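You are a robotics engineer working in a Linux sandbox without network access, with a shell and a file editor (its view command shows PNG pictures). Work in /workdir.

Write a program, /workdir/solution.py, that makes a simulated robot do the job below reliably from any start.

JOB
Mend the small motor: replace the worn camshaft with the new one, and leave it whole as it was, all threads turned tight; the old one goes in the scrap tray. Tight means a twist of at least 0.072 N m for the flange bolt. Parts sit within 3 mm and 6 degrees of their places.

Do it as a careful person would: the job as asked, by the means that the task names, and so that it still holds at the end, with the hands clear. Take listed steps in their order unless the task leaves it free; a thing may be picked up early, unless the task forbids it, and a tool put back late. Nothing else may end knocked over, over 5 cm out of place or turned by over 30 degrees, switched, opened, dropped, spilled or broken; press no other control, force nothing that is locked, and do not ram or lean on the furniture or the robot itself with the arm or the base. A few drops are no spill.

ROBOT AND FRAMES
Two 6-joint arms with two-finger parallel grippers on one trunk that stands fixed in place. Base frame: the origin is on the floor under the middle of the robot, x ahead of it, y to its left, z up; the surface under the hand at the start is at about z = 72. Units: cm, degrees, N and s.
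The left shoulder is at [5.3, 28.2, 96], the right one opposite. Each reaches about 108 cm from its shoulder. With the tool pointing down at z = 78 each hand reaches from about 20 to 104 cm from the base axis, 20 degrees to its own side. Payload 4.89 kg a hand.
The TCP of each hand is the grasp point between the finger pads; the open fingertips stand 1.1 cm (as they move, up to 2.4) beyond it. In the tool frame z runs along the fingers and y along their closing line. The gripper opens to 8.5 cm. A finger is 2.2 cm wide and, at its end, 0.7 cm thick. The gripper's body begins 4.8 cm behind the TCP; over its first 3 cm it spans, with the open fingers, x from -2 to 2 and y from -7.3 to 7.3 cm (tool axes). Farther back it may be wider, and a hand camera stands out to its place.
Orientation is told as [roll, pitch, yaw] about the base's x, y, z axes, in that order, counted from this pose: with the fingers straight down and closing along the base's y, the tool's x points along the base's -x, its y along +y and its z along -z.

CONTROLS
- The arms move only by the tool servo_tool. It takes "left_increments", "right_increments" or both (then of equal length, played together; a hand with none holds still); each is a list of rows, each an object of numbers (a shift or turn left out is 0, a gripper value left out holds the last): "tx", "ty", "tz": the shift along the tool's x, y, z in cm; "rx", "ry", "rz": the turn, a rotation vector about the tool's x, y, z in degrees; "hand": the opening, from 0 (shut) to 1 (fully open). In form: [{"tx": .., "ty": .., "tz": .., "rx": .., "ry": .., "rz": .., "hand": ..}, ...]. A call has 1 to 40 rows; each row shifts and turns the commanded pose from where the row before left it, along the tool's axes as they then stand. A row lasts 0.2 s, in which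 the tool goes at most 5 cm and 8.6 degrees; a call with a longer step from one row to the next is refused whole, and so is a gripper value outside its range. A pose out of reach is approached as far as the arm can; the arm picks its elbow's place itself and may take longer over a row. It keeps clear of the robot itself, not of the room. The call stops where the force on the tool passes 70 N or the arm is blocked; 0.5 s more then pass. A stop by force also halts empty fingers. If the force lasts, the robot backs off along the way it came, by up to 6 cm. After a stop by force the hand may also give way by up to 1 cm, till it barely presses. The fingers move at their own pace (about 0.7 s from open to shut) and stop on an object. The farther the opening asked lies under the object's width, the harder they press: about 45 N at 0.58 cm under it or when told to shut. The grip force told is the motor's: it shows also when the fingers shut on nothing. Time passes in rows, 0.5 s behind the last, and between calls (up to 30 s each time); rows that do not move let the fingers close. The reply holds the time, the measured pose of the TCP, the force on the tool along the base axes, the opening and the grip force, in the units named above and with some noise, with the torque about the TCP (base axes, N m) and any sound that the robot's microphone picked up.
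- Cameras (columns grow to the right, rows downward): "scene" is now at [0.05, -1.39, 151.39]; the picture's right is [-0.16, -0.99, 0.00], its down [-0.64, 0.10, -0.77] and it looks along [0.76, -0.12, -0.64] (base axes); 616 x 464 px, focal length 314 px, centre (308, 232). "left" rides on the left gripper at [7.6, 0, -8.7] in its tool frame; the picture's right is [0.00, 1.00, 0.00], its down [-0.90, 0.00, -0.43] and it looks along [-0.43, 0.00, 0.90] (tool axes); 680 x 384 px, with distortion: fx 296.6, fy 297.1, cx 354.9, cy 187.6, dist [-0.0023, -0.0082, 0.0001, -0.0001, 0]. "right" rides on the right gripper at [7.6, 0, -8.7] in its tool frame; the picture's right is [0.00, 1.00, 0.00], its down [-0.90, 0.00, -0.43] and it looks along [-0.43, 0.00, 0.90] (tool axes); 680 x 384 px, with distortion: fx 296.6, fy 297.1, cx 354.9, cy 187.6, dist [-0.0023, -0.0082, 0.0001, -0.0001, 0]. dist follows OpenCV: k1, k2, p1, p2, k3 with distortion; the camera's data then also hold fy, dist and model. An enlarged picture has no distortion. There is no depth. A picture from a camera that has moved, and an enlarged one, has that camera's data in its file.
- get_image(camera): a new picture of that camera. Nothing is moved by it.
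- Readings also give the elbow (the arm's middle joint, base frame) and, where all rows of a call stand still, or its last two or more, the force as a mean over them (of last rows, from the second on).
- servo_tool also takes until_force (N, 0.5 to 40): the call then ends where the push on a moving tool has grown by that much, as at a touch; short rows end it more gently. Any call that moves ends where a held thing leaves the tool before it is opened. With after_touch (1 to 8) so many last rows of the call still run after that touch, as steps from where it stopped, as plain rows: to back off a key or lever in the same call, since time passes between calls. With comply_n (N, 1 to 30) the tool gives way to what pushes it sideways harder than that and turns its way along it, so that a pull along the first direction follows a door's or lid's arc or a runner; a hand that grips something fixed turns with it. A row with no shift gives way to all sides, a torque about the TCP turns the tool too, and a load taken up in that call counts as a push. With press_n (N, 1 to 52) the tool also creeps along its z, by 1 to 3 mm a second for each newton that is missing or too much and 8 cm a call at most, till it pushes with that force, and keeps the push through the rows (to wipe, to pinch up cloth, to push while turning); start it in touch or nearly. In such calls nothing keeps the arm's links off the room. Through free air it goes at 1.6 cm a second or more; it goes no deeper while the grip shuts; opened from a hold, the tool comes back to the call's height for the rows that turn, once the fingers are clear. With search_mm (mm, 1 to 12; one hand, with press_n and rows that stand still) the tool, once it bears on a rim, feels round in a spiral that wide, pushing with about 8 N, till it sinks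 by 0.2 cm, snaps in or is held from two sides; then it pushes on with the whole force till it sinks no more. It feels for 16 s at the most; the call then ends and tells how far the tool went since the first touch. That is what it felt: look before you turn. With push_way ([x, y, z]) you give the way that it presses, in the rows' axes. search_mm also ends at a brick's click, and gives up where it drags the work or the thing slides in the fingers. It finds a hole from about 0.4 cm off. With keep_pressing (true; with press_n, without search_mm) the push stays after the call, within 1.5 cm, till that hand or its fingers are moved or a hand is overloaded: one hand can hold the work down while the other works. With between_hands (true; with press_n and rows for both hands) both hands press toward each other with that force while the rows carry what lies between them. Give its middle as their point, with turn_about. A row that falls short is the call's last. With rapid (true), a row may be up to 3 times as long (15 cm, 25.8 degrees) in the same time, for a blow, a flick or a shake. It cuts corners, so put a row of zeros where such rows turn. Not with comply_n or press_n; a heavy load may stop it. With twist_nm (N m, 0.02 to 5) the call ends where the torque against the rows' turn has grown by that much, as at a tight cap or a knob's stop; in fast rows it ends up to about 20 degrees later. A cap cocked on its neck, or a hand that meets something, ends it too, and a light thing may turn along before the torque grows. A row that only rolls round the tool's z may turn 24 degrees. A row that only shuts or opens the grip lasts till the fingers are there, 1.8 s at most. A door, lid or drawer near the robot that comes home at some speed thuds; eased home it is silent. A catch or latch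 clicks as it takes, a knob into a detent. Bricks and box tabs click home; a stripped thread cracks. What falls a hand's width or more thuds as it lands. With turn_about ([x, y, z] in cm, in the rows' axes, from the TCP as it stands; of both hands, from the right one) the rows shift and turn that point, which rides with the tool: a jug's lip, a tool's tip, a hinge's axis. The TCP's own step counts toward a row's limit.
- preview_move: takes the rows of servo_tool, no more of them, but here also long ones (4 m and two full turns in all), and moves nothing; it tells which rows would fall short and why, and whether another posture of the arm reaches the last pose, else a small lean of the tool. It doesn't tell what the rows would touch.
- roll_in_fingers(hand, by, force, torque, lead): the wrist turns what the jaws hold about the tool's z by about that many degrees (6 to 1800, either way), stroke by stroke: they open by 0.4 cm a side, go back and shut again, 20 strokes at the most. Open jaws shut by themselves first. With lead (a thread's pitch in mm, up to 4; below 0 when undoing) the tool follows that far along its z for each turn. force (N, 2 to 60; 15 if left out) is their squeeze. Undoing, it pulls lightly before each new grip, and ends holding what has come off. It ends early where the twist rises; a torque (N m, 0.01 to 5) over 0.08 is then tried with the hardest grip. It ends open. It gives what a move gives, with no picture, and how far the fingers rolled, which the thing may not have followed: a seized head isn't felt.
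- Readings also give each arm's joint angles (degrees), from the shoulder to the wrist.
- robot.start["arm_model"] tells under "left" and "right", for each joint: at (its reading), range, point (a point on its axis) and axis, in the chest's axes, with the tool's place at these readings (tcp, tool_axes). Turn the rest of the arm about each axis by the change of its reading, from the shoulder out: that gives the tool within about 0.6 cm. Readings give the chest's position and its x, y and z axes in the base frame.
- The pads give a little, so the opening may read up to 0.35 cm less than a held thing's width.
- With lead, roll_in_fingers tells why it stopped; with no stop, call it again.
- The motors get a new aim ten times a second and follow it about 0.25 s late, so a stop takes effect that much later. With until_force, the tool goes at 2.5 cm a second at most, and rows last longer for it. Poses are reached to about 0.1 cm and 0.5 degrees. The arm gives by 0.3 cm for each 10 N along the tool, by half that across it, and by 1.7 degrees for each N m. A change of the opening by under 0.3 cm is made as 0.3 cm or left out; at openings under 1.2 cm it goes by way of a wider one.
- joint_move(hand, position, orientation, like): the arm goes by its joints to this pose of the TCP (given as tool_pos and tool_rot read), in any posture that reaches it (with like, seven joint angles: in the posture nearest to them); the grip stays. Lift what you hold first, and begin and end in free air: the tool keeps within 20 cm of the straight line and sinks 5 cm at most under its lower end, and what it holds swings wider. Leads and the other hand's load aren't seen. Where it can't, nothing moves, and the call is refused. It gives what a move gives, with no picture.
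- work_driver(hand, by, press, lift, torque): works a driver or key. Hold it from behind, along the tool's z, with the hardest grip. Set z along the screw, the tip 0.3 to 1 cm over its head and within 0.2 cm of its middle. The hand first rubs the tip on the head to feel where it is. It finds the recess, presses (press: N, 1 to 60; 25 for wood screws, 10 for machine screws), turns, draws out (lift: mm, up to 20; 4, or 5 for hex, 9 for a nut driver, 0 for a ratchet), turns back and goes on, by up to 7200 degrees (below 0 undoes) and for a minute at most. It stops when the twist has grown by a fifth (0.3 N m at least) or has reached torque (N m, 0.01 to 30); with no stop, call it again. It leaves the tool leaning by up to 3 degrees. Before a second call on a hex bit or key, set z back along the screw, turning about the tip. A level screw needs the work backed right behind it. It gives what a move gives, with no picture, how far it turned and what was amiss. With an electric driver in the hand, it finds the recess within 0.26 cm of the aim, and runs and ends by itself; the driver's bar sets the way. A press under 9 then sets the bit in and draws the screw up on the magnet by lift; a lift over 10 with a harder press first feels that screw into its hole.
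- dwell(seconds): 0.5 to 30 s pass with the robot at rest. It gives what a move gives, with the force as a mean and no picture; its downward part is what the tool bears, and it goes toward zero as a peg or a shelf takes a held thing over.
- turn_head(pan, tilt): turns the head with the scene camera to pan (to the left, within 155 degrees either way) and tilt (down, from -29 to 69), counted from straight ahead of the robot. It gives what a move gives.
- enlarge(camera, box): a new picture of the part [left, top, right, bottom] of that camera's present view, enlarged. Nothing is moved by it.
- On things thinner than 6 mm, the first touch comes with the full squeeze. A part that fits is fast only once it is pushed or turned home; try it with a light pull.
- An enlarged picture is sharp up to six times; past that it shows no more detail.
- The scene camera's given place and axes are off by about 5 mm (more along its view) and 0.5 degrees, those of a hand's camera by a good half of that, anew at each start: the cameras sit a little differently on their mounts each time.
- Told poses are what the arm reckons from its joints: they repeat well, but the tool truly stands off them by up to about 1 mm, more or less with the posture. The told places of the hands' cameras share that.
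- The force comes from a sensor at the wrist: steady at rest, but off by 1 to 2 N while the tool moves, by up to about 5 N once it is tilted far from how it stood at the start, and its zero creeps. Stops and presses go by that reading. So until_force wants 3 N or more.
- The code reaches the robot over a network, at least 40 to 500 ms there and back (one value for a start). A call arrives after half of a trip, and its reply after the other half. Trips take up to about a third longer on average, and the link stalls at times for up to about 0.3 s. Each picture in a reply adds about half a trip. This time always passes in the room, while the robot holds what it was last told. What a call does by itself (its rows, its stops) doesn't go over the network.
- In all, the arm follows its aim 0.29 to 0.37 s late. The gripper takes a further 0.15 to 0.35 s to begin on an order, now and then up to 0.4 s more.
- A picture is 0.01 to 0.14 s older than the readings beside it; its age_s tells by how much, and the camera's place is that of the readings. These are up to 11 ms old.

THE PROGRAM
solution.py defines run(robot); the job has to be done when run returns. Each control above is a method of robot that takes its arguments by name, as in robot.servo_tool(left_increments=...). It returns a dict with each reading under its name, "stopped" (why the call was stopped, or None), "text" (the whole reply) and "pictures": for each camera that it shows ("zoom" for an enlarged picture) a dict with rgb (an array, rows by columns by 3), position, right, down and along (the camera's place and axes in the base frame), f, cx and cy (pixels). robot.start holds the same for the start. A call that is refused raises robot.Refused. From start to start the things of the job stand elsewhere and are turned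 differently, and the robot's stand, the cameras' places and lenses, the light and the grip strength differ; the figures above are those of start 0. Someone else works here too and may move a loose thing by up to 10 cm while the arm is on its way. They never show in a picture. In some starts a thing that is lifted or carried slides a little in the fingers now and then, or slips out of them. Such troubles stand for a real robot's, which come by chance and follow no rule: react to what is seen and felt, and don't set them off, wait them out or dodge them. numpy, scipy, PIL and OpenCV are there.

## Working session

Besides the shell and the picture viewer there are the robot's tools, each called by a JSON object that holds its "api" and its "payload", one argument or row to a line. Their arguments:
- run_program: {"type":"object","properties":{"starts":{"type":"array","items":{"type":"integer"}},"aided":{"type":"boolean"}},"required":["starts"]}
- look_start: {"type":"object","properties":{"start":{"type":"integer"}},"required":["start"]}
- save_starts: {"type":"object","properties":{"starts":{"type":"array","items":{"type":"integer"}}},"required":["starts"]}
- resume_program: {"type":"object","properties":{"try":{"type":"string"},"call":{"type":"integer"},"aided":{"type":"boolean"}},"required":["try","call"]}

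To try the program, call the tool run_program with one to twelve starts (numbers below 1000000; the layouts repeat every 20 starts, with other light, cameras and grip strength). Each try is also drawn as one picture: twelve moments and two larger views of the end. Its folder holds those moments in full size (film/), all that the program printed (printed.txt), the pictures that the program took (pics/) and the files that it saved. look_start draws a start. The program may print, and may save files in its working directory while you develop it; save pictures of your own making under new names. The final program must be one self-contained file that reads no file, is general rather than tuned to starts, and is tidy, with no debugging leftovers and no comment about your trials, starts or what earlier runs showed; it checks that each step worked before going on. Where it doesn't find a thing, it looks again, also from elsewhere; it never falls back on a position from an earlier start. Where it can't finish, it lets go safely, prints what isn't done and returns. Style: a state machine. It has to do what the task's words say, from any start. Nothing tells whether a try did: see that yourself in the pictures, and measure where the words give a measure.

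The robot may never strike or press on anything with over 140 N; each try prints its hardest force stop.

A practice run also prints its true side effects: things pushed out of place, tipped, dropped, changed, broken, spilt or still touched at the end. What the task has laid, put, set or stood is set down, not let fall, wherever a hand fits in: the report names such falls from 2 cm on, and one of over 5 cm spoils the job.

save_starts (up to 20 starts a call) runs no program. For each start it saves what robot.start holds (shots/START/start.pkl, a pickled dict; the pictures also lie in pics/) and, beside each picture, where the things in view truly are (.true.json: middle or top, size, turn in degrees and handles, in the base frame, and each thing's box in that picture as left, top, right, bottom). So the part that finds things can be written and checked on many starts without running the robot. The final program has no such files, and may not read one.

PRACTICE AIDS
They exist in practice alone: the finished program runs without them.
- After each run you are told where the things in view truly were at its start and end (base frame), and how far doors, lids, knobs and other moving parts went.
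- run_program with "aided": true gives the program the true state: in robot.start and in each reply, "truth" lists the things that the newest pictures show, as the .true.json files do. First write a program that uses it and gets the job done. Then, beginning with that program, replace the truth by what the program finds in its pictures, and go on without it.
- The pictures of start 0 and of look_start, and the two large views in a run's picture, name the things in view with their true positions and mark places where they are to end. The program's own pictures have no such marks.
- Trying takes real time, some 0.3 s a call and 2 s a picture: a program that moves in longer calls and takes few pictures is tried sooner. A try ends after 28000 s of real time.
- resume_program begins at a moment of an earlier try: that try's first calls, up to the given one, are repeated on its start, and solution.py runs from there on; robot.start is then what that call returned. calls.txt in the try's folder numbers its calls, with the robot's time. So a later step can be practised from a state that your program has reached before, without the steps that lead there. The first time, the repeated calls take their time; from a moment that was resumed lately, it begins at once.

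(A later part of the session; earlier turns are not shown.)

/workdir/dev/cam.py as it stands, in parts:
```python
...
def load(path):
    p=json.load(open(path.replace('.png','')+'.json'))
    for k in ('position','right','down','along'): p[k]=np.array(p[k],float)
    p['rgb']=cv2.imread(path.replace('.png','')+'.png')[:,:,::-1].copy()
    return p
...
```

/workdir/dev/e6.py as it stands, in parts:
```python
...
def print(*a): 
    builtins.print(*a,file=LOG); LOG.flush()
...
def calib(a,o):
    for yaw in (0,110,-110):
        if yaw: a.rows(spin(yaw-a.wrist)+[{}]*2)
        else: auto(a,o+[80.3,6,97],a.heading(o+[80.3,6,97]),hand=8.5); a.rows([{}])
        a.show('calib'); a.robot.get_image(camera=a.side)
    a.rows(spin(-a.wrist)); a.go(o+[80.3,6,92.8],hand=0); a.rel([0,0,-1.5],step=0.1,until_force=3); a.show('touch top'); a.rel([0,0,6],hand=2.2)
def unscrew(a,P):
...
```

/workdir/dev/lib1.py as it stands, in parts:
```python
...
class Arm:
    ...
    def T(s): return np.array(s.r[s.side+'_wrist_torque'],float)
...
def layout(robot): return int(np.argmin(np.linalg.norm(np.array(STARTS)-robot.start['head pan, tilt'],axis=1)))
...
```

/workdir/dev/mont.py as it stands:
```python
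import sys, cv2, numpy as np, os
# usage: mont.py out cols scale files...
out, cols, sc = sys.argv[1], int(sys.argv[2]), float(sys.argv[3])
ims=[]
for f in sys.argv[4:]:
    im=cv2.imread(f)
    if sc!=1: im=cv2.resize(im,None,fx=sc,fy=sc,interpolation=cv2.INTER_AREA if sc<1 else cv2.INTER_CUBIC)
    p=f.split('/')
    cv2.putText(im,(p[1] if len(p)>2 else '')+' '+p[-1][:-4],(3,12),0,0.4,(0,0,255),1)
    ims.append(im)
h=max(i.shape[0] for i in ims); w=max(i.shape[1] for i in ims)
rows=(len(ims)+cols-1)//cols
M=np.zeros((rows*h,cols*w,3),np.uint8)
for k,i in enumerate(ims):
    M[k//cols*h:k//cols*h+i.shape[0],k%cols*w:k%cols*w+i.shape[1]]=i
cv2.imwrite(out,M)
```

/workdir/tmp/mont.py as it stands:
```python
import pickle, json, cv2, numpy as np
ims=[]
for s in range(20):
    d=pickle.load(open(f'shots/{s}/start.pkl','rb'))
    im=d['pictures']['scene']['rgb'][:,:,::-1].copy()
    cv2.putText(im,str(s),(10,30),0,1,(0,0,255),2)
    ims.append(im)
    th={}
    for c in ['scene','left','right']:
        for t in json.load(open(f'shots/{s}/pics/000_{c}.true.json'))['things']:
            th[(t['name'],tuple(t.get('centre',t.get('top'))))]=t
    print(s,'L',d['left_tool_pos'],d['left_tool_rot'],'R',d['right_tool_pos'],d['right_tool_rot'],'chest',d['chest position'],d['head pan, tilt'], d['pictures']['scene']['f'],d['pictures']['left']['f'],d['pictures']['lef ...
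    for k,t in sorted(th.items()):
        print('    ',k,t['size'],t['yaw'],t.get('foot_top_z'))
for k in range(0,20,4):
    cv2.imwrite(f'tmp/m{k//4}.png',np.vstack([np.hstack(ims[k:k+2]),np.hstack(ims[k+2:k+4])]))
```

View /workdir/tmp/m1.png

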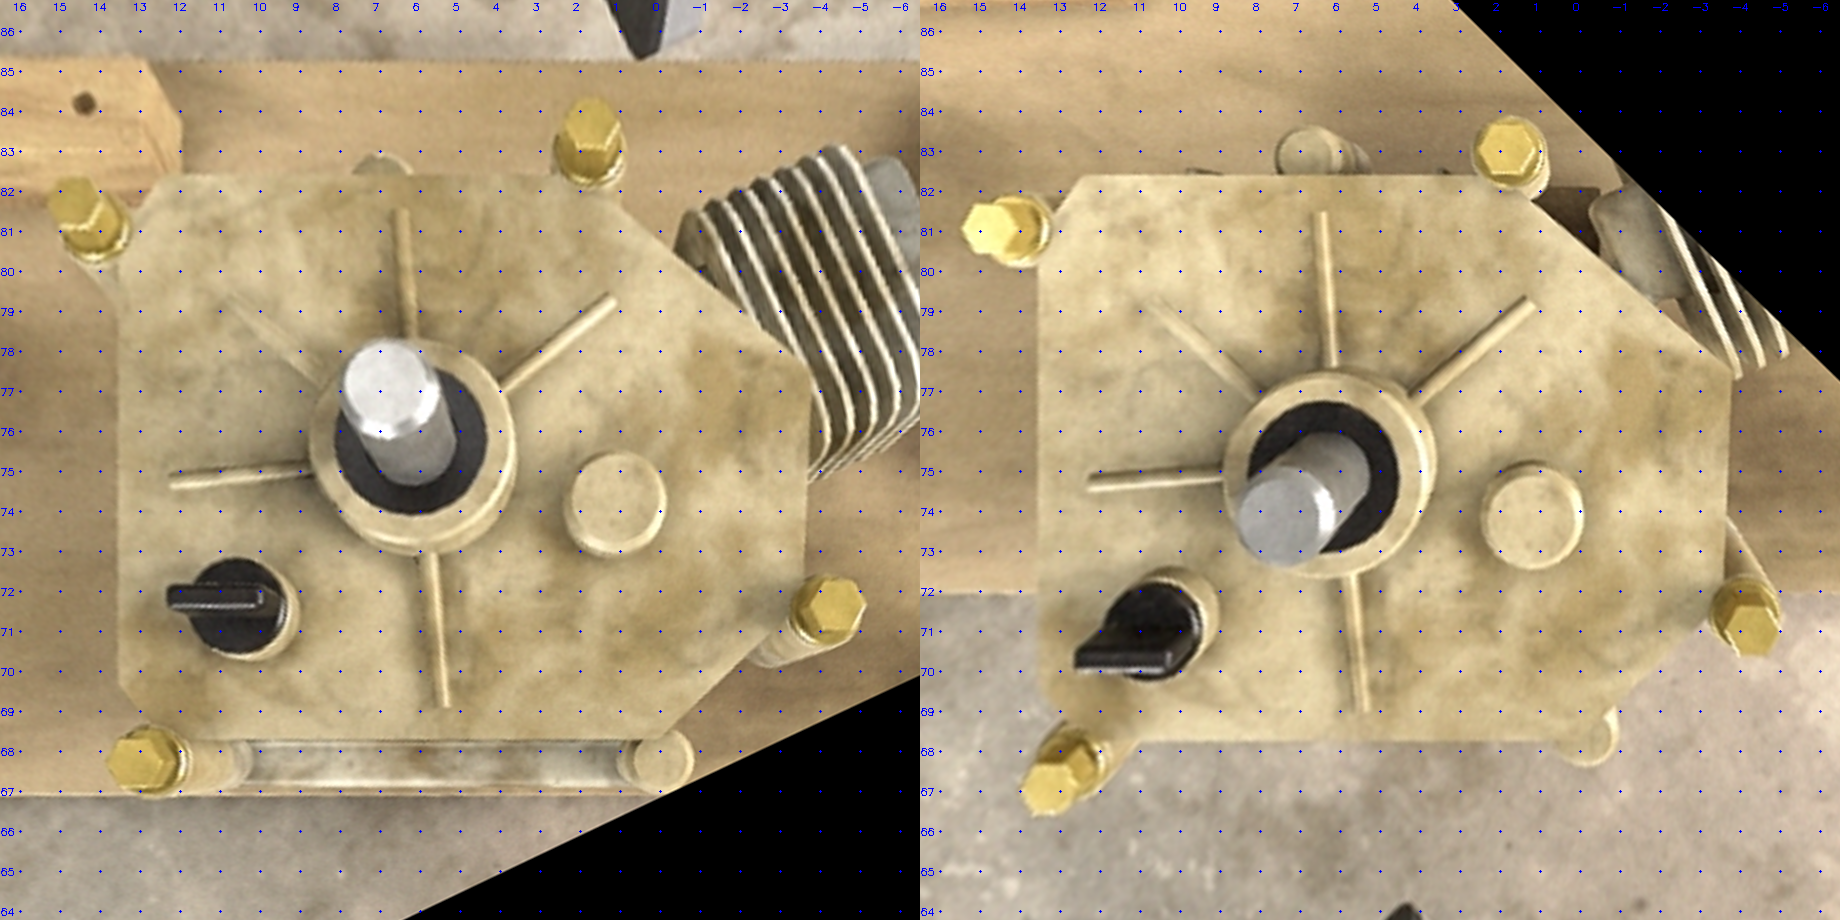

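```bash
cd /workdir && mkdir -p src && cat > src/a_head.py <<'E'
"""Swap the worn camshaft of the small motor for the new one.

Lengths are in cm and angles in degrees.  A place is [x, y, z, yaw] in the base frame.
"""
import cv2
import numpy as np
from scipy.optimize import least_squares
from scipy.spatial.transform import Rotation

UP = np.array([0.0, 0.0, 1.0])


def turn(vector):
    """Rotation matrix of a rotation vector."""
    return Rotation.from_rotvec(vector, degrees=True).as_matrix()


def unit(vector):
    return vector / np.maximum(np.linalg.norm(vector, axis=-1, keepdims=True), 1e-9)


def wrap(angle, period=360.0):
    return (angle + period / 2) % period - period / 2


def bearing(vector):
    return np.degrees(np.arctan2(vector[1], vector[0]))


def toward(angle):
    """Level unit vector with the given bearing."""
    return turn(angle * UP)[:, 0]


def apart(a, b):
    """Level distance of two points."""
    return np.hypot(a[0] - b[0], a[1] - b[1])


def at(place, point):
    """A point of a part, given in the part's own frame, in the base frame."""
    return place[:3] + turn(place[3] * UP) @ np.asarray(point, float)


E
cat > src/b_vision.py <<'E'
# ---------------------------------------------------------------- outlines
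# An outline is an array of rows [point, tangent]; it runs anticlockwise round its part.

def ring(centre, radius, count=32):
    angles = np.linspace(0, 2 * np.pi, count, endpoint=False)
    outward = np.c_[np.cos(angles), np.sin(angles), np.zeros(count)]
    return np.c_[np.asarray(centre) + radius * outward, np.cross(UP, outward)]


def line(a, b, spacing):
    a, b = np.asarray(a, float), np.asarray(b, float)
    count = max(1, int(np.linalg.norm(b - a) / spacing))
    steps = (np.arange(count)[:, None] + 1) / (count + 1)
    return np.c_[a + steps * (b - a), np.tile(unit(b - a), (count, 1))]


def polygon(corners, spacing):
    return np.vstack([line(corners[i - 1], corners[i], spacing) for i in range(len(corners))])


def moved(outline, rotation, shift):
    return np.c_[outline[:, :3] @ rotation.T + shift, outline[:, 3:] @ rotation.T]


def placed(outline, place):
    return moved(outline, turn(place[3] * UP), place[:3])


# ---------------------------------------------------------------- vision
# A cue weighs the log colour channels so that the part comes out brighter than what is round it.

DARK = np.array([[-1, -1, -1]]) / 3.0
YELLOW = np.array([[0.5, 0.5, -1]])
RED = np.array([[1.0, -1, 0]])
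ANY = np.vstack([DARK, YELLOW, RED])


class View:
    """A picture, as seen by a pinhole camera at a known place."""

    def __init__(self, picture, mount=np.zeros(6)):
        self.focal = np.array([picture['f'], picture.get('fy') or picture['f']], float)
        self.centre = np.array([picture['cx'], picture['cy']]) - 0.5
        rgb = np.ascontiguousarray(picture['rgb'], np.float32)
        self.size = np.array(rgb.shape[1::-1])
        if picture.get('dist') is not None:
            lens = np.r_[np.c_[np.diag(self.focal), self.centre], [UP]]
            maps = cv2.initUndistortRectifyMap(lens, np.array(picture['dist'], float), None, lens,
                                               rgb.shape[1::-1], cv2.CV_32FC1)
            rgb = cv2.remap(rgb, *maps, cv2.INTER_LINEAR, borderMode=cv2.BORDER_REPLICATE)
        self.log = np.log(rgb + 25)
        self.told_eye = np.array(picture['position'], float)
        self.told_axes = np.array([picture[key] for key in ('right', 'down', 'along')], float)
        self.remount(mount)

    def remount(self, mount):
        """Correct the told camera place by a shift and a turn in the camera's own axes."""
        self.eye = self.told_eye + mount[:3] @ self.told_axes
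        self.axes = turn(mount[3:]) @ self.told_axes
        return self

    def project(self, points):
        local = (points - self.eye) @ self.axes.T
        return local[..., :2] / np.maximum(local[..., 2:], 0.1) * self.focal + self.centre

    def onto(self, points, z):
        """Where the sight lines through the points cross the level z."""
        rays = points - self.eye
        return self.eye + rays * (z - self.eye[2]) / rays[..., 2:]

    def shows(self, pixels):
        return np.all((pixels > 2) & (pixels < self.size - 3), axis=-1)

    def scale(self, point):
        """Pixels per cm at a point."""
        return self.focal[0] / np.linalg.norm(point[:3] - self.eye)

    def sample(self, pixels, cue, blur):
        pixels = np.clip(pixels, -10, 5000).astype(np.float32)
        smooth = cv2.GaussianBlur(self.log, (0, 0), blur)
        return cv2.remap(smooth, pixels, None, cv2.INTER_LINEAR,
                         borderMode=cv2.BORDER_REPLICATE) @ cue.T.astype(np.float32)

    def plan_view(self, centre, half, grain, cue):
        """The cue on a level square: its values, their points, and which are in the picture."""
        ticks = np.arange(-int(half / grain), int(half / grain) + 1) * grain
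        grid = np.stack([*np.meshgrid(ticks, ticks), np.zeros((len(ticks),) * 2)], -1) + centre[:3]
        pixels = self.project(grid)
        blur = max(0.5, 0.5 * grain * self.scale(centre))
        return self.sample(pixels, cue, blur), grid, self.shows(pixels)

    def search(self, outline, guess, span, grain, yaws=(0,), cue=ANY):
        """The place near the guess at which the outline best follows edges, and its score."""
        flats = []
        for yaw in yaws:
            shape = placed(outline, guess + [0, 0, 0, yaw])
            points = self.onto(shape[:, :3], guess[2])
            along = unit(self.onto(shape[:, :3] + 0.01 * shape[:, 3:], guess[2]) - points)
            flats.append((np.rint((points - guess[:3])[:, :2] / grain).astype(int),
                          -along[:, 1] + 1j * along[:, 0]))
        rim = max(np.abs(cells).max() for cells, _ in flats)
        image, grid, seen = self.plan_view(guess, span + (rim + 1) * grain, grain, cue)
        image = cv2.GaussianBlur(image, (0, 0), 0.8).reshape(image.shape)
        slope = np.gradient(image, axis=1) + 1j * np.gradient(image, axis=0)
        power = 1 if len(cue) == 1 else 2
        strength = np.sqrt((np.abs(slope) ** 2).sum(-1) + 0.02 ** 2)
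        field = (slope ** power).sum(-1) / strength ** power * seen
        field = np.dstack([field.real, field.imag]).astype(np.float32)
        best = guess, -1.0
        for yaw, (cells, inward) in zip(yaws, flats):
            stamp = np.zeros((2 * rim + 1,) * 2, complex)
            np.add.at(stamp, (cells[:, 1] + rim, cells[:, 0] + rim), inward ** power / len(cells))
            stamp = np.dstack([stamp.real, stamp.imag]).astype(np.float32)
            _, score, _, (i, j) = cv2.minMaxLoc(cv2.matchTemplate(field, stamp, cv2.TM_CCORR))
            if score > best[1]:
                best = np.r_[grid[j + rim, i + rim], guess[3] + yaw], score
        return best

    def snap(self, outline, reach, cue):
        """The edges within reach of an outline: which rows have one, its pixel and its normal."""
        pixels = self.project(outline[:, :3])
        along = unit(self.project(outline[:, :3] + 0.01 * outline[:, 3:]) - pixels)
        inward = np.c_[along[:, 1], -along[:, 0]]
        count = max(4, int(2 * reach * self.scale(outline.mean(0))))
        steps = np.arange(-count - 2, count + 3) / 2
        profile = self.sample(pixels[:, None] + steps[:, None] * inward[:, None], cue, 1.0)
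        slope = profile[:, 2:] - profile[:, :-2]
        slope = slope[..., 0] if len(cue) == 1 else np.linalg.norm(slope, axis=-1)
        before, here, after, steps = slope[:, :-2], slope[:, 1:-1], slope[:, 2:], steps[2:-2]
        peaks = np.where((here >= before) & (here > after) & (here > 0.008), here, 0)
        pick = np.arange(len(pixels)), np.argmax(peaks * np.exp(-(2.5 * steps / count) ** 2), 1)
        bend = np.minimum(before[pick] - 2 * here[pick] + after[pick], -1e-6)
        offset = steps[pick[1]] + 0.25 * (before[pick] - after[pick]) / bend
        found = (peaks[pick] > 0) & self.shows(pixels)
        return found, (pixels + offset[:, None] * inward)[found], inward[found]


def fit(layout, start, freedom, reaches):
    """Adjust parameters till the (view, outline, cue) triples of layout lie on the edges seen.

    freedom tells how far each parameter may stray.  Returns the parameters and the share of
    outline points that ended on an edge.
    """
    start, freedom = np.asarray(start, float), np.asarray(freedom, float)
    change = np.zeros(len(start))
    for reach in reaches:
        edges = [view.snap(outline, reach, cue)
                 for view, outline, cue in layout(start + change * freedom)]

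        def misses(x):
            return np.concatenate([
                ((view.project(outline[found, :3]) - pixels) * normals).sum(1)
                / view.scale(outline.mean(0))
                for (view, outline, _), (found, pixels, normals)
                in zip(layout(start + x * freedom), edges)])

        for tolerance in (reach, reach / 4):
            weight = 10 / (1 + (misses(change) / tolerance) ** 2)
            change = least_squares(lambda x: np.r_[weight * misses(x), x], change, method='lm').x
    total = sum(len(found) for found, _, _ in edges)
    return start + change * freedom, np.sum(np.abs(misses(change)) < reaches[-1] / 2) / total


E
cat > dev/dv.py <<'E'
import sys,glob,pickle,json,re,os,time
for f in sorted(glob.glob('/workdir/src/[a-c]_*.py')): exec(open(f).read())
def pic(f):
    p=json.load(open(f[:-4]+'.json')); p['rgb']=cv2.imread(f)[:,:,::-1].copy(); return p
def V(f,m=np.zeros(6)):
    v=View(pic(f),m); v.file=f; return v
SH={0:(0,0),14:(0,0),15:(-5,-5),19:(-10,-5),**{k:(-10,5) for k in (1,10,11,13,18)}}
def O(s): return np.r_[SH.get(s%20,(-5,0)),0,0.]
def M(s): return O(s)+[80.3,6,87.6,0]
S8=(0,1,4,5,6,7,8,9,10,14,15,19)
def files(s,kind,run='008'): return sorted(glob.glob(f'/workdir/runs/{run}_start{s}/pics/*_{kind}.png'),key=lambda f:int(os.path.basename(f).split('_')[0]))
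def draw(v,outs,sc=2,crop=None,text=''):
    im=np.clip(np.exp(v.log)-25,0,255).astype(np.uint8)[:,:,::-1]
    if crop:
        px=v.project(outs[0][:,:3]); c=(px.min(0)+px.max(0))/2; sc=crop/((px.max(0)-px.min(0)).max()*1.3+10); W=H=crop; off=np.array([crop/2,crop/2])-c*sc
    else: W,H=(v.size*sc).astype(int); off=np.ones(2)*(sc-1)/2
    im=cv2.warpAffine(im,np.array([[sc,0,off[0]],[0,sc,off[1]]],float),(int(W),int(H)),flags=cv2.INTER_CUBIC)
    for o,c in zip(outs,[(0,0,255),(255,0,0),(0,255,0),(255,0,255)]*9):
        for p in v.project(o[:,:3])*sc+off:
            if abs(p).max()<5000: cv2.circle(im,(int(p[0]*16),int(p[1]*16)),14,c,-1,cv2.LINE_AA,4)
    if text: cv2.putText(im,text,(2,12),0,0.42,(255,255,255),3); cv2.putText(im,text,(2,12),0,0.42,(160,0,0),1)
    return im
def mont(ims,cols,out='/workdir/tmp/m1.png'):
    h=max(i.shape[0] for i in ims); w=max(i.shape[1] for i in ims); Mm=np.zeros((-(-len(ims)//cols)*h,cols*w,3),np.uint8)
    for k,i in enumerate(ims): Mm[k//cols*h:k//cols*h+i.shape[0],k%cols*w:k%cols*w+i.shape[1]]=i
    cv2.imwrite(out,Mm)
CAMT={'left':np.array([7.59,-0.015,-8.58]),'right':np.array([7.515,0.068,-8.755])}
CAMA=np.array([[0,1,0],[-0.9028,0,-0.4301],[-0.4301,0,0.9028]])
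def tool(v,h):
    R=v.told_axes.T@CAMA; return R,v.told_eye-R@CAMT[h]
np.set_printoptions(precision=3,suppress=True,linewidth=200)
E
cat > tmp/a.py <<'E'
exec(open('dev/dv.py').read())
X=pickle.load(open('tmp/sift.pkl','rb'))
def cover():
    P=[(7.12,6.45),(5.7,7.55),(-5.7,7.55),(-7.02,6.2),(-7.02,-6),(-3.3,-9.55),(2.2,-9.8),(7.12,-4.1)]
    o=[polygon([(*p,0) for p in P],0.6),ring((0,0,1.2),1.8),ring((-3.8,4.2,1.2),1.1,24),ring((-1.2,-4.8,0.5),1.2,16)]
    for b in ((-7.5,6.65),(-3.77,-10.1),(7.7,-4.22),(5.8,8.07)): o.append(polygon([np.r_[b,1]+0.69*toward(a) for a in range(30,390,60)],0.25))
    return np.vstack(o)
def fing(g,z):
    return np.vstack([np.vstack([line((1.1,s*g/2,z),(1.1,s*(g/2+.7),z),.1),line((1.1,s*g/2,z),(1.1,s*g/2,z-3.5),.2),line((1.1,s*(g/2+.7),z),(1.1,s*(g/2+.7),z-3.5),.2),line((1.1,s*g/2,z),(-1.1,s*g/2,z),.2)]) for s in (1,-1)])
ims=[]
for s,h in ((8,'right'),(10,'left')):
    v=V(files(s,h)[1],X[s,h]); t=time.time()
    p,sc=v.search(cover(),M(s)+[1,1,0,0],3,0.1,np.arange(-8,9,2)); print(p-M(s),sc,time.time()-t)
    p,q=fit(lambda p:[(v,placed(cover(),p),ANY)],p,[1,1,1,3],(.3,.15,.1)); print(p-M(s),q,time.time()-t)
    ims.append(draw(v,[placed(cover(),p),moved(fing(8.5,1.1),*tool(v,h))],1.5))
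for k in (2,3):
    v=V(files(10,'zoom')[k],X[10,'left']); ims.append(draw(v,[moved(fing([2.49,1.2][k-2],2.4),*tool(v,'left'))],1.5))
mont(ims,2)
E
python3 tmp/a.py
```

```text
[ 0.  -0.1  0.   0. ] 0.6713624000549316 0.11937689781188965
[-0.03  -0.013  0.026  0.041] 0.638095238095238 0.37149930000305176
[ 0.2 -0.1  0.   0. ] 0.7059639692306519 0.1082453727722168
[ 0.17  -0.048  0.085  0.108] 0.6523809523809524 0.3679683208465576
```

View /workdir/tmp/m1.png

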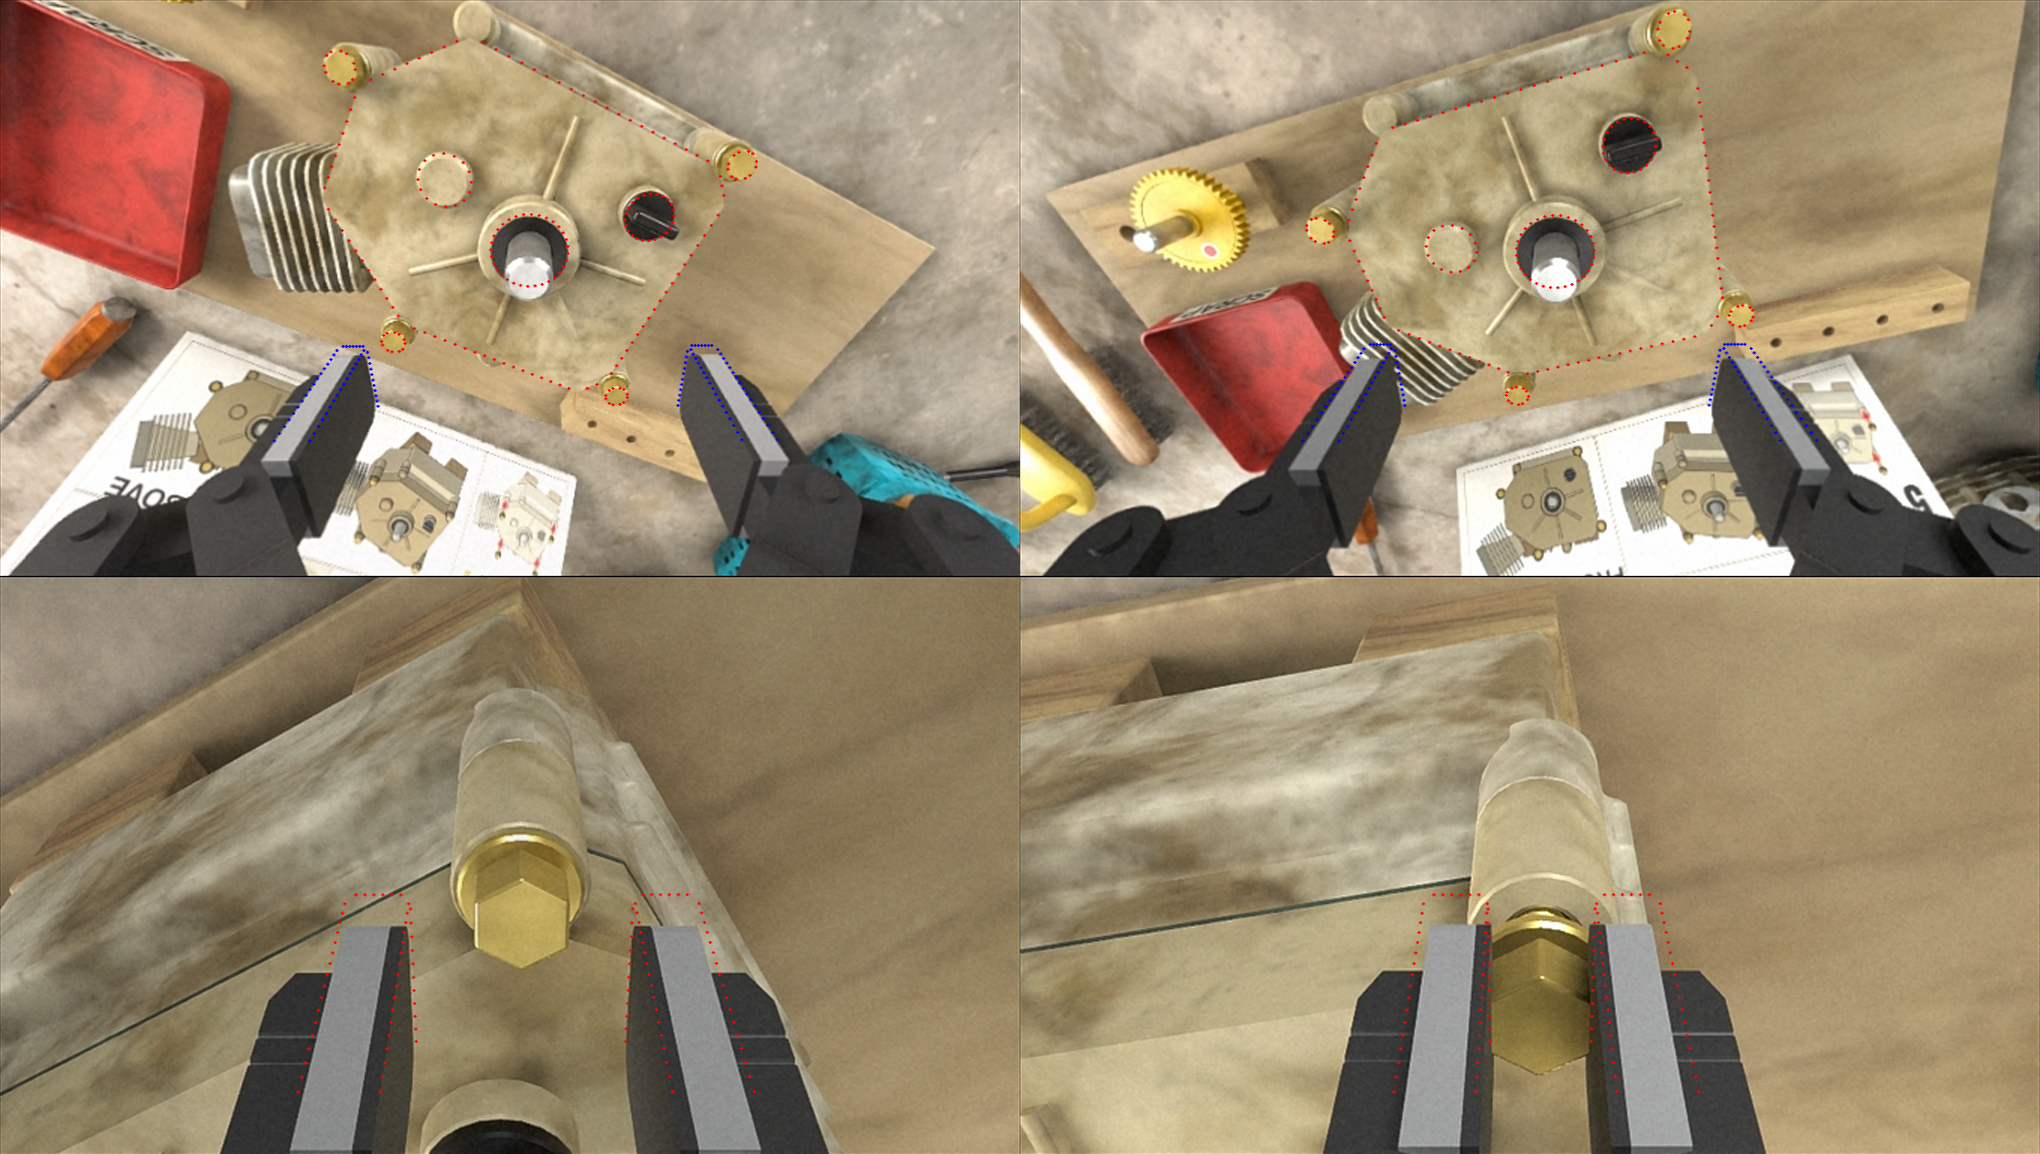

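```bash
cd /workdir && python3 - <<'E'
import re
s=open('src/b_vision.py').read()
a=s.index("        for tolerance in (reach, reach / 4):"); b=s.index("    total = sum(")
s=s[:a]+'''        miss, step = misses(change), np.zeros(len(start))
        slopes = np.column_stack([1000 * (misses(change + nudge / 1000) - miss)
                                  for nudge in np.eye(len(start))])
        for tolerance in reach * np.array([1, 0.7, 0.5, 0.35, 0.35]):
            weighted = slopes.T * 100 / (1 + ((miss + slopes @ step) / tolerance) ** 2) ** 2
            step = -np.linalg.solve(weighted @ slopes + np.eye(len(start)), weighted @ miss + change)
        change = change + step
'''+s[b:]
s=s.replace('''        smooth = cv2.GaussianBlur(self.log, (0, 0), blur)
        return cv2.remap(smooth, pixels,''','''        if blur not in self.blurred:
            self.blurred[blur] = cv2.GaussianBlur(self.log, (0, 0), blur)
        return cv2.remap(self.blurred[blur], pixels,''').replace("        self.told_eye = np","        self.blurred = {}\n        self.told_eye = np")
open('src/b_vision.py','w').write(s)
s=open('src/a_head.py').read().replace("from scipy.optimize import least_squares\n",""); open('src/a_head.py','w').write(s)
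E
cat > tmp/a.py <<'E'
exec(open('dev/dv.py').read())
def ln(a,b,n): return line(a,b,np.linalg.norm(np.subtract(a,b))/(n+.5))
NS=[14,2,16,2,18,7,8,10]
def rib(a,w,z): return moved(np.vstack([ln((3,-w,z),(6,-w,z),5),ln((6,w,z),(3,w,z),5)]),turn(a*UP),0)
def hexa(c,r): 
    C=[c+r*toward(a) for a in range(30,390,60)]; return np.vstack([ln(C[i-1],C[i],2) for i in range(6)])
parts={'poly':[np.array([(7.12,6.45),(5.7,7.55),(-5.7,7.55),(-7.02,6.2),(-7.02,-6),(-3.3,-9.55),(2.2,-9.8),(7.12,-4.1),(0,0)]).ravel(),lambda d:np.vstack([ln((*d.reshape(-1,2)[(i-1)%8],d[-1]),(*d.reshape(-1,2)[i],d[-1]),NS[i]) for i in range(8)]),ANY],
 'seal':[np.array([1.2,1.8]),lambda d:ring((0,0,d[0]),d[1],48),DARK],
 'cap':[np.array([-3.8,4.2,1.2,1.1]),lambda d:ring(d[:3],d[3],32),DARK],
 'camb':[np.array([-1.2,-4.8,.4,1.2]),lambda d:ring(d[:3],d[3],12),ANY],
 'ribs':[np.array([4,-50,186,95.5,50,.18,.1]),lambda d:np.vstack([rib(a,d[5],d[6]) for a in d[:5]]),ANY],
 'bolts':[np.array([-7.5,6.65,-3.77,-10.1,7.7,-4.22,5.8,8.07,1,.69]),lambda d:np.vstack([hexa(np.r_[d[2*i:2*i+2],d[8]],d[9]) for i in range(4)]),ANY]}
C={}
for s in S8:
    tz={l.split()[3]:float(re.search(r'tip\[(.*?)\]',l)[1].split()[2]) for l in open(f'runs/008_start{s}/log.txt') if 'touch top' in l}
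    for h in ('left','right'):
        C[s,h]=dict(vs=[V(f) for f in files(s,h)[1:4]],x=np.r_[M(s),np.zeros(6)],tz=tz[h[0]])
for it in range(3):
    mod=[(np.vstack([f(d) for d,f,c in parts.values() if c is cue]),cue) for cue in (ANY,DARK)]
    for k,c in C.items():
        c['x'],c['q']=fit(lambda x:[(v.remount(x[4:]),placed(o,x),cue) for v in c['vs'] for o,cue in mod],c['x'],[1,1,.001,2]+[.3]*6,(.8,.5,.3,.2,.1,.1) if it==0 else (.15,.1))
        for v in c['vs']: v.remount(c['x'][4:])
    for n,p in parts.items():
        def lay(d):
            o=p[1](d); return [(v,q,p[2]) for c in C.values() for q in [placed(o,c['x'])] for v in c['vs']]
        p[0],q=fit(lay,p[0],np.ones(len(p[0])),(.2,.1))
        if it==2: print(n,p[0],round(q,2))
for k,c in C.items(): print(k,c['x'][:4]-M(k[0]),c['x'][4:].round(2),round(c['q'],2),c['tz'])
pickle.dump({k:c['x'] for k,c in C.items()},open('tmp/cal.pkl','wb'))
E
time python3 tmp/a.py
```

```text
poly [ 7.149  6.441  5.608  7.56  -5.648  7.552 -7.003  6.372 -6.996 -5.942 -3.552 -9.553  2.253 -9.805  7.138 -4.026  0.    -0.002] 0.89
seal [1.434 1.764] 0.75
cap [-3.824  4.215  0.989  1.139] 0.75
camb [-1.209 -4.825  0.608  1.255] 0.73
ribs [  3.889 -50.829 186.373  96.158  50.066   0.134   0.154] 0.75
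bolts [ -7.546   6.669  -3.778 -10.112   7.684  -4.227   5.77    8.095   0.95    0.691] 0.8
(0, 'left') [-0.    -0.007 -0.    -0.16 ] [ 0.16  0.21 -0.14  0.08 -0.06  0.  ] 0.72 91.96
(0, 'right') [ 0.007 -0.037  0.    -0.279] [-0.43 -0.35  0.05  0.08  0.06 -0.04] 0.82 92.02
(1, 'left') [ 0.017 -0.012  0.    -0.08 ] [-0.04 -0.13  0.35 -0.41 -0.08 -0.03] 0.77 92.03
(1, 'right') [ 0.025 -0.031 -0.    -0.008] [ 0.05 -0.29 -0.43  0.02  0.25  0.13] 0.75 92.01
(4, 'left') [ 0.007 -0.033 -0.     0.192] [-0.02  0.32 -0.39  0.06  0.32  0.15] 0.8 92.01
(4, 'right') [ 0.006 -0.003  0.     0.234] [ 0.06 -0.27  0.29 -0.26  0.07  0.03] 0.82 91.96
(5, 'left') [ 0.038 -0.018  0.     0.307] [ 0.    0.17  0.32 -0.15  0.11  0.04] 0.8 92.05
(5, 'right') [-0.038  0.132  0.     0.053] [-0.11 -0.19 -0.07  0.05  0.04  0.01] 0.83 92.03
(6, 'left') [-0.002 -0.036  0.    -0.129] [ 0.18  0.27  0.58  0.14 -0.06  0.  ] 0.79 91.97
(6, 'right') [ 0.052 -0.054 -0.     0.049] [ 0.14 -0.13 -0.98 -0.2  -0.06 -0.01] 0.82 92.03
(7, 'left') [-0.027 -0.018  0.     0.083] [ 0.15 -0.02  0.16  0.13 -0.33 -0.14] 0.79 92.0
(7, 'right') [-0.013  0.002 -0.    -0.349] [-0.02  0.24 -0.21 -0.33  0.17  0.07] 0.84 91.98
(8, 'left') [-0.025 -0.033 -0.     0.057] [-0.08  0.15 -0.47  0.16  0.02  0.  ] 0.77 92.0
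(8, 'right') [-0.017 -0.032 -0.     0.151] [ 0.08 -0.14 -0.08 -0.05  0.04  0.03] 0.81 91.99
(9, 'left') [-0.01  -0.03   0.    -0.308] [ 0.26 -0.01  0.34 -0.22  0.33  0.19] 0.78 91.97
(9, 'right') [-0.002 -0.032  0.     0.061] [-0.01 -0.1   0.33  0.13  0.19  0.08] 0.82 92.03
(10, 'left') [ 0.055 -0.01   0.    -0.086] [-0.14 -0.11 -0.01  0.11 -0.1  -0.07] 0.82 91.97
(10, 'right') [-0.008  0.    -0.     0.222] [-0.04  0.05 -0.28  0.01 -0.2  -0.11] 0.83 91.95
(14, 'left') [-0.019 -0.021  0.    -0.149] [ 0.05 -0.11 -0.01  0.17  0.22  0.11] 0.8 91.99
(14, 'right') [-0.008 -0.02   0.     0.17 ] [-0.28 -0.14  0.55 -0.09  0.01 -0.04] 0.78 91.95
(15, 'left') [ 0.004 -0.014 -0.    -0.257] [ 0.2  -0.13 -0.51  0.11 -0.21 -0.05] 0.81 92.0
(15, 'right') [-0.058 -0.026 -0.    -0.184] [-0.1  -0.31 -0.3   0.1   0.1   0.03] 0.85 91.9
(19, 'left') [-0.009 -0.048 -0.    -0.008] [ 0.05 -0.27 -0.26 -0.03  0.12  0.07] 0.78 91.98
(19, 'right') [ 0.009 -0.059  0.    -0.014] [-0.16 -0.03  0.33  0.33  0.24  0.09] 0.85 91.98
real	0m7.867s
user	0m7.894s
sys	0m0.712s
```

```bash
cd /workdir && cat > tmp/a.py <<'E'
exec(open('dev/dv.py').read())
X=pickle.load(open('tmp/cal.pkl','rb'))
def ln(a,b,n): return line(a,b,np.linalg.norm(np.subtract(a,b))/(n+.5))
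def fing(d,g):
    x,yi,yo,zt,L=d; A=[];B=[]
    for s in (1,-1):
        i,o=s*(g/2+yi),s*(g/2+yo)
        a=np.vstack([ln((x,i,zt),(x,i,zt-L),16),ln((x,i,zt-L),(x,o,zt-L),5),ln((x,o,zt-L),(x,o,zt-1.5),10)]); a[:,3:]*=s; A.append(a)
        B.append(ln((x,o,zt),(x,s*g/2,zt),6))
    return np.vstack(A),np.vstack(B)
for kind in ('open','zoom'):
    vs={}
    for (s,h),x in X.items():
        if kind=='open': vs[s,h]=(V(files(s,h)[1],x[4:]),8.51)
        elif h=='left': vs[s,h]=(V(files(s,'zoom')[2],x[4:]),float(re.search(r' at l .*gap (\S+)',open(f'runs/008_start{s}/log.txt').read())[1]))
    def lay(d,keys,t=0):
        out=[]
        for k in keys:
            v,g=vs[k]; R,p=tool(v,k[1]); A,B=fing(d,g); p=p+R@(t*np.ones(3)); out+=[(v,moved(A,R,p),-DARK),(v,moved(B,R,p),ANY)]
        return out
    d,q=fit(lambda d:lay(d,vs),[1.1,.17,.7,1.1 if kind=='open' else 2.4,3.75],[.3]*5,(.3,.2,.1,.1)); print(d,q); ims=[]; T={}
    for k in vs:
        t,q=fit(lambda t:lay(d,[k],t),[0,0,0],[1]*3,(.3,.2,.1,.06)); T[k]=t; print(k,t.round(2),round(q,2),end='; ')
        if len(ims)<4: ims.append(draw(vs[k][0],[o for _,o,_ in lay(d,[k],t)],1.4)[200:])
    for h in ('left','right'): print('\n',h,np.mean([t for k,t in T.items() if k[1]==h] or [0],0),np.std([t for k,t in T.items() if k[1]==h] or [0],0))
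    mont(ims,2,f'tmp/m_{kind}.png')
E
python3 tmp/a.py; python3 dev/mont.py tmp/m1.png 1 1 tmp/m_open.png tmp/m_zoom.png
```

```text
[1.095 0.184 0.712 0.746 3.415] 0.9301801801801802
(0, 'left') [ 0.02 -0.02 -0.02] 0.88; (0, 'right') [ 0.02  0.01 -0.01] 0.97; (1, 'left') [0.   0.   0.03] 1.0; (1, 'right') [-0.01 -0.01  0.02] 0.99; (4, 'left') [0.01 0.01 0.03] 0.91; (4, 'right') [-0.03  0.01 -0.  ] 0.86; (5, 'left') [0.02 0.02 0.08] 0.88; (5, 'right') [ 0.   -0.05  0.08] 0.97; (6, 'left') [ 0.  0. -0.] 0.97; (6, 'right') [ 0.03  0.03 -0.12] 0.95; (7, 'left') [0.01 0.01 0.01] 0.91; (7, 'right') [-0.02  0.02 -0.02] 0.93; (8, 'left') [-0.01 -0.03 -0.04] 0.99; (8, 'right') [-0.03  0.01 -0.01] 0.92; (9, 'left') [ 0.02 -0.01 -0.02] 0.97; (9, 'right') [-0.    0.03  0.06] 0.82; (10, 'left') [-0.01 -0.01 -0.03] 0.99; (10, 'right') [ 0.    0.01 -0.03] 0.89; (14, 'left') [ 0.01 -0.02  0.  ] 0.97; (14, 'right') [ 0.01  0.02 -0.07] 0.93; (15, 'left') [-0.01 -0.02  0.01] 0.95; (15, 'right') [-0.02 -0.   -0.1 ] 0.99; (19, 'left') [ 0.01 -0.01  0.01] 0.95; (19, 'right') [-0.    0.01 -0.01] 0.96; 
 left [ 0.007 -0.006  0.005] [0.011 0.015 0.03 ]

 right [-0.004  0.008 -0.016] [0.019 0.02  0.056]
[1.029 0.188 0.704 2.19  3.457] 0.9481981981981982
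(0, 'left') [ 0.   -0.02  0.01] 1.0; (1, 'left') [-0.02  0.01  0.05] 0.81; (4, 'left') [-0.01 -0.    0.04] 1.0; (5, 'left') [-0.02  0.01  0.09] 0.97; (6, 'left') [ 0.02  0.   -0.03] 0.99; (7, 'left') [0.   0.   0.02] 1.0; (8, 'left') [-0.01 -0.02 -0.04] 1.0; (9, 'left') [ 0.03 -0.01 -0.08] 0.85; (10, 'left') [-0.01 -0.01 -0.04] 1.0; (14, 'left') [-0.02 -0.02  0.02] 1.0; (15, 'left') [-0.01 -0.01  0.  ] 0.99; (19, 'left') [ 0.01 -0.02 -0.01] 0.86; 
 left [-0.003 -0.008  0.003] [0.015 0.01  0.045]

 right 0.0 0.0
```

View /workdir/tmp/m1.png

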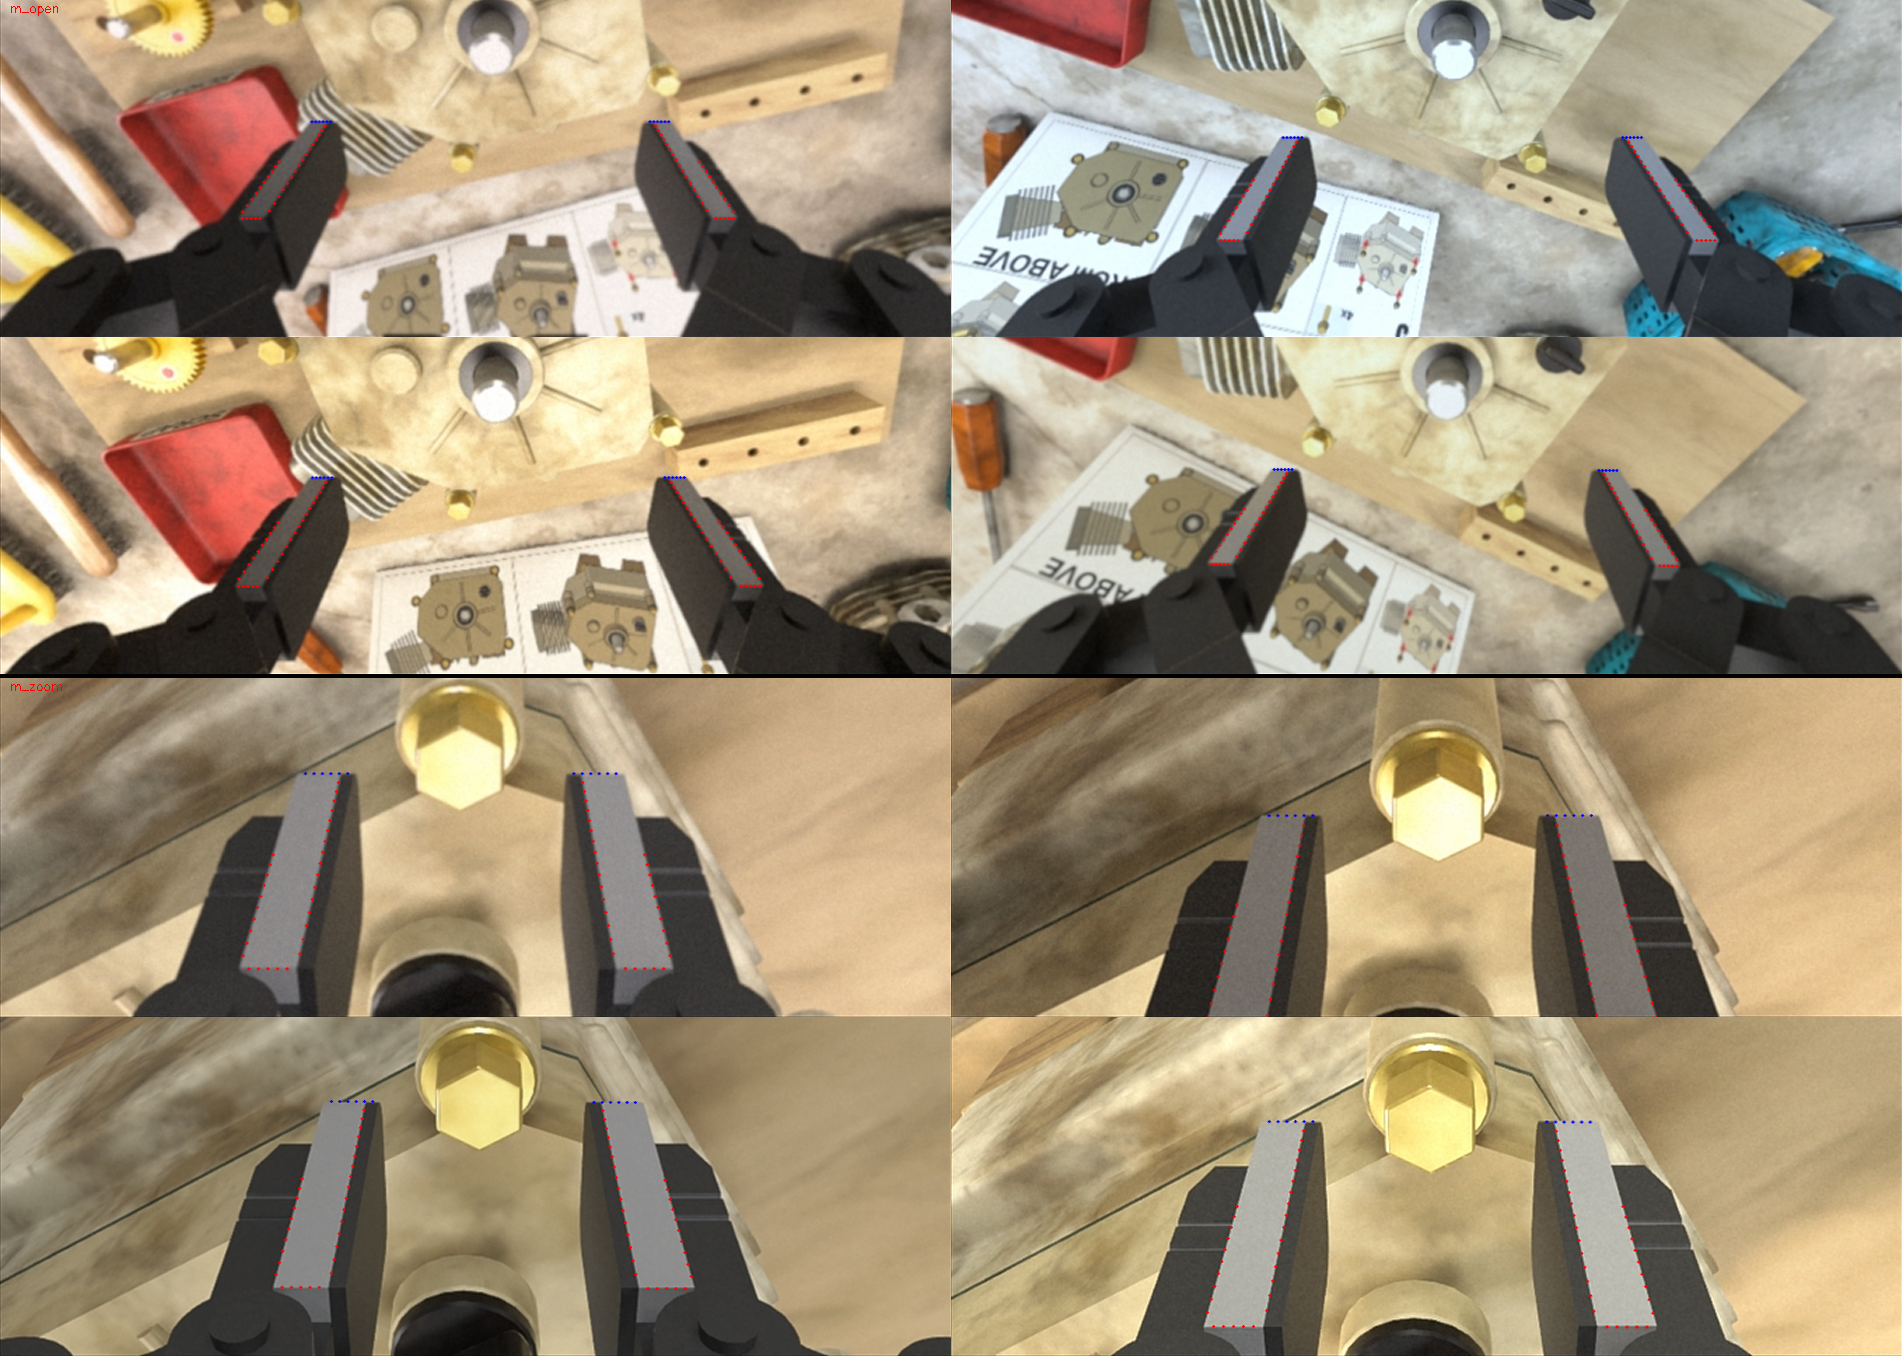

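```bash
cd /workdir && cat >> dev/dv.py <<'E'
def top(v,c,half,n=480,grid=1,rel=None):
    res=2*half/n; t=(np.arange(n)-(n-1)/2)*res; X,Y=np.meshgrid(c[0]-t,c[1]-t,indexing='ij')
    uv=v.project(np.stack([X,Y,np.full_like(X,c[2])],-1)).astype(np.float32)
    im=cv2.remap(np.clip(np.exp(v.log)-25,0,255).astype(np.uint8),uv,None,cv2.INTER_CUBIC)[:,:,::-1].copy()
    for x in np.arange(-int(half/grid),int(half/grid)+1)*grid:
        i=int(round(-x/res+(n-1)/2)); cv2.putText(im,'%g'%x,(0,i+4),0,0.35,(0,255,0),1); cv2.putText(im,'%g'%x,(i-5,10),0,0.35,(0,255,0),1)
        for y in np.arange(-int(half/grid),int(half/grid)+1)*grid: cv2.circle(im,(int(round(-y/res+(n-1)/2)),i),1,(255,0,0),-1)
    return im
E
cat > tmp/a.py <<'E'
exec(open('dev/dv.py').read())
X=pickle.load(open('tmp/cal.pkl','rb'))
P='runs/008_start0/pics/'; r=X[0,'right'][4:]; l=X[0,'left'][4:]
mont([top(V(P+'235_zoom.png',r),(79.1,1.2,84.4),4.5),top(V(P+'257_zoom.png',r),(79.1,1.2,84.4),4.5),top(V(P+'257_zoom.png',r),(79.1,1.2,87.7),1.5,grid=.5),top(V(P+'237_zoom.png',r),(79.1,1.2,85.3),2,grid=.5),
 top(V(P+'283_zoom.png',r),(75.5,-17.5,80.2),4.5),top(V(P+'021_right.png',r),(91.5,-23.2,76.7),11),top(V(P+'078_left.png',l),(97.5,26.75,76.9),10),top(V(P+'277_zoom.png',r),(79.1,1.2,79.3),2.5,grid=.5)],4)
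for s in S8: print(s,' '.join(os.path.basename(f)[:5].replace('_','') for f in sorted(glob.glob(f'runs/008_start{s}/pics/*.png'))[33:]))
E
python3 tmp/a.py
```

```text
0 212l 218l 220l 227l 230l 232z 234r 235z 237z 238r 241z 243z 251z 257z 263r 264z 269s 274r 275z 277z 282r 283z 289z 294z 295r 296z 300z 304z 306r 309z 319z 324z 329l 337l 341l 342z 347z 359z
1 209l 214l 216l 223l 226l 228z 230r 231z 235z 236r 242z 244z 251z 258z 265r 266z 271s 276r 277z 279z 282r 283z 286z 292z 293r 294z 297z 301z 303r 305z 311z 317z 321l 329l 334l 335z 340z 351z
4 214l 217l 219l 226l 229l 231z 233r 234z 238z 239r 245z 247z 254z 258z 264r 265z 270s 275r 276z 278z 283r 284z 289z 294z 295r 296z 301z 305z 307r 309z 317z 322z 326l 334l 338l 339z 344z 356z
5 206l 210l 212l 218l 221l 224z 226r 227z 230z 231r 234z 236z 244z 250z 256r 257z 262s 267r 268z 270z 274r 275z 280z 287z 288r 289z 293z 297z 299r 301z 308r 309z
6 
7 213l 218l 221l 227l 230l 232z 235r 236z 239z 240r 243z 245z 252z 258z 264r 265z 271s 276r 277z 279z 283r 284z 287z 293z 294r 295z 298z 302z 304r 306z 317z 322z 326l 333l 337l 338z 343z 354z
8 210l 214l 216l 220l 221z
9 204l 207l 209l 216l 219l 221z 223r 224z 226z 227r 232z 235z 242z 248z 256r 257z 262s 267r 268z 270z 275r 276z 281z 288z 289r 290z 295z 299z 301r 303z 312z 317z 321l 331l 335l 336z 341z 351z
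10 210l 215l 217l 224l 227l 229z 231r 232z 236z 237r 243z 245z 252z 258z 266r 267z 272s 277r 278z 280z 285r 286z 289z 296z 297r 298z 303z 307z 309r 311z 317r 318z
14 209l 214l 217l 223l 226l 228z 231r 232z 235z 236r 239z 241z 249z 253z 258r 259z 265s 270r 271z 273z 278r 279z 282z 289z 290r 291z 295z 299z 301r 303z 312z 317z 321l 330l 334l 335z 339z 349z
15 210l 214l 217l 221l 222z
19 205l 210l 213l 219l 222l 224z 227r 228z 231z 232r 237z 239z 247z 251z 257r 258z 264s 269r 270z 272z 277r 278z 283z 290z 291r 292z 296z 300z 302r 304z 310r 311z
```

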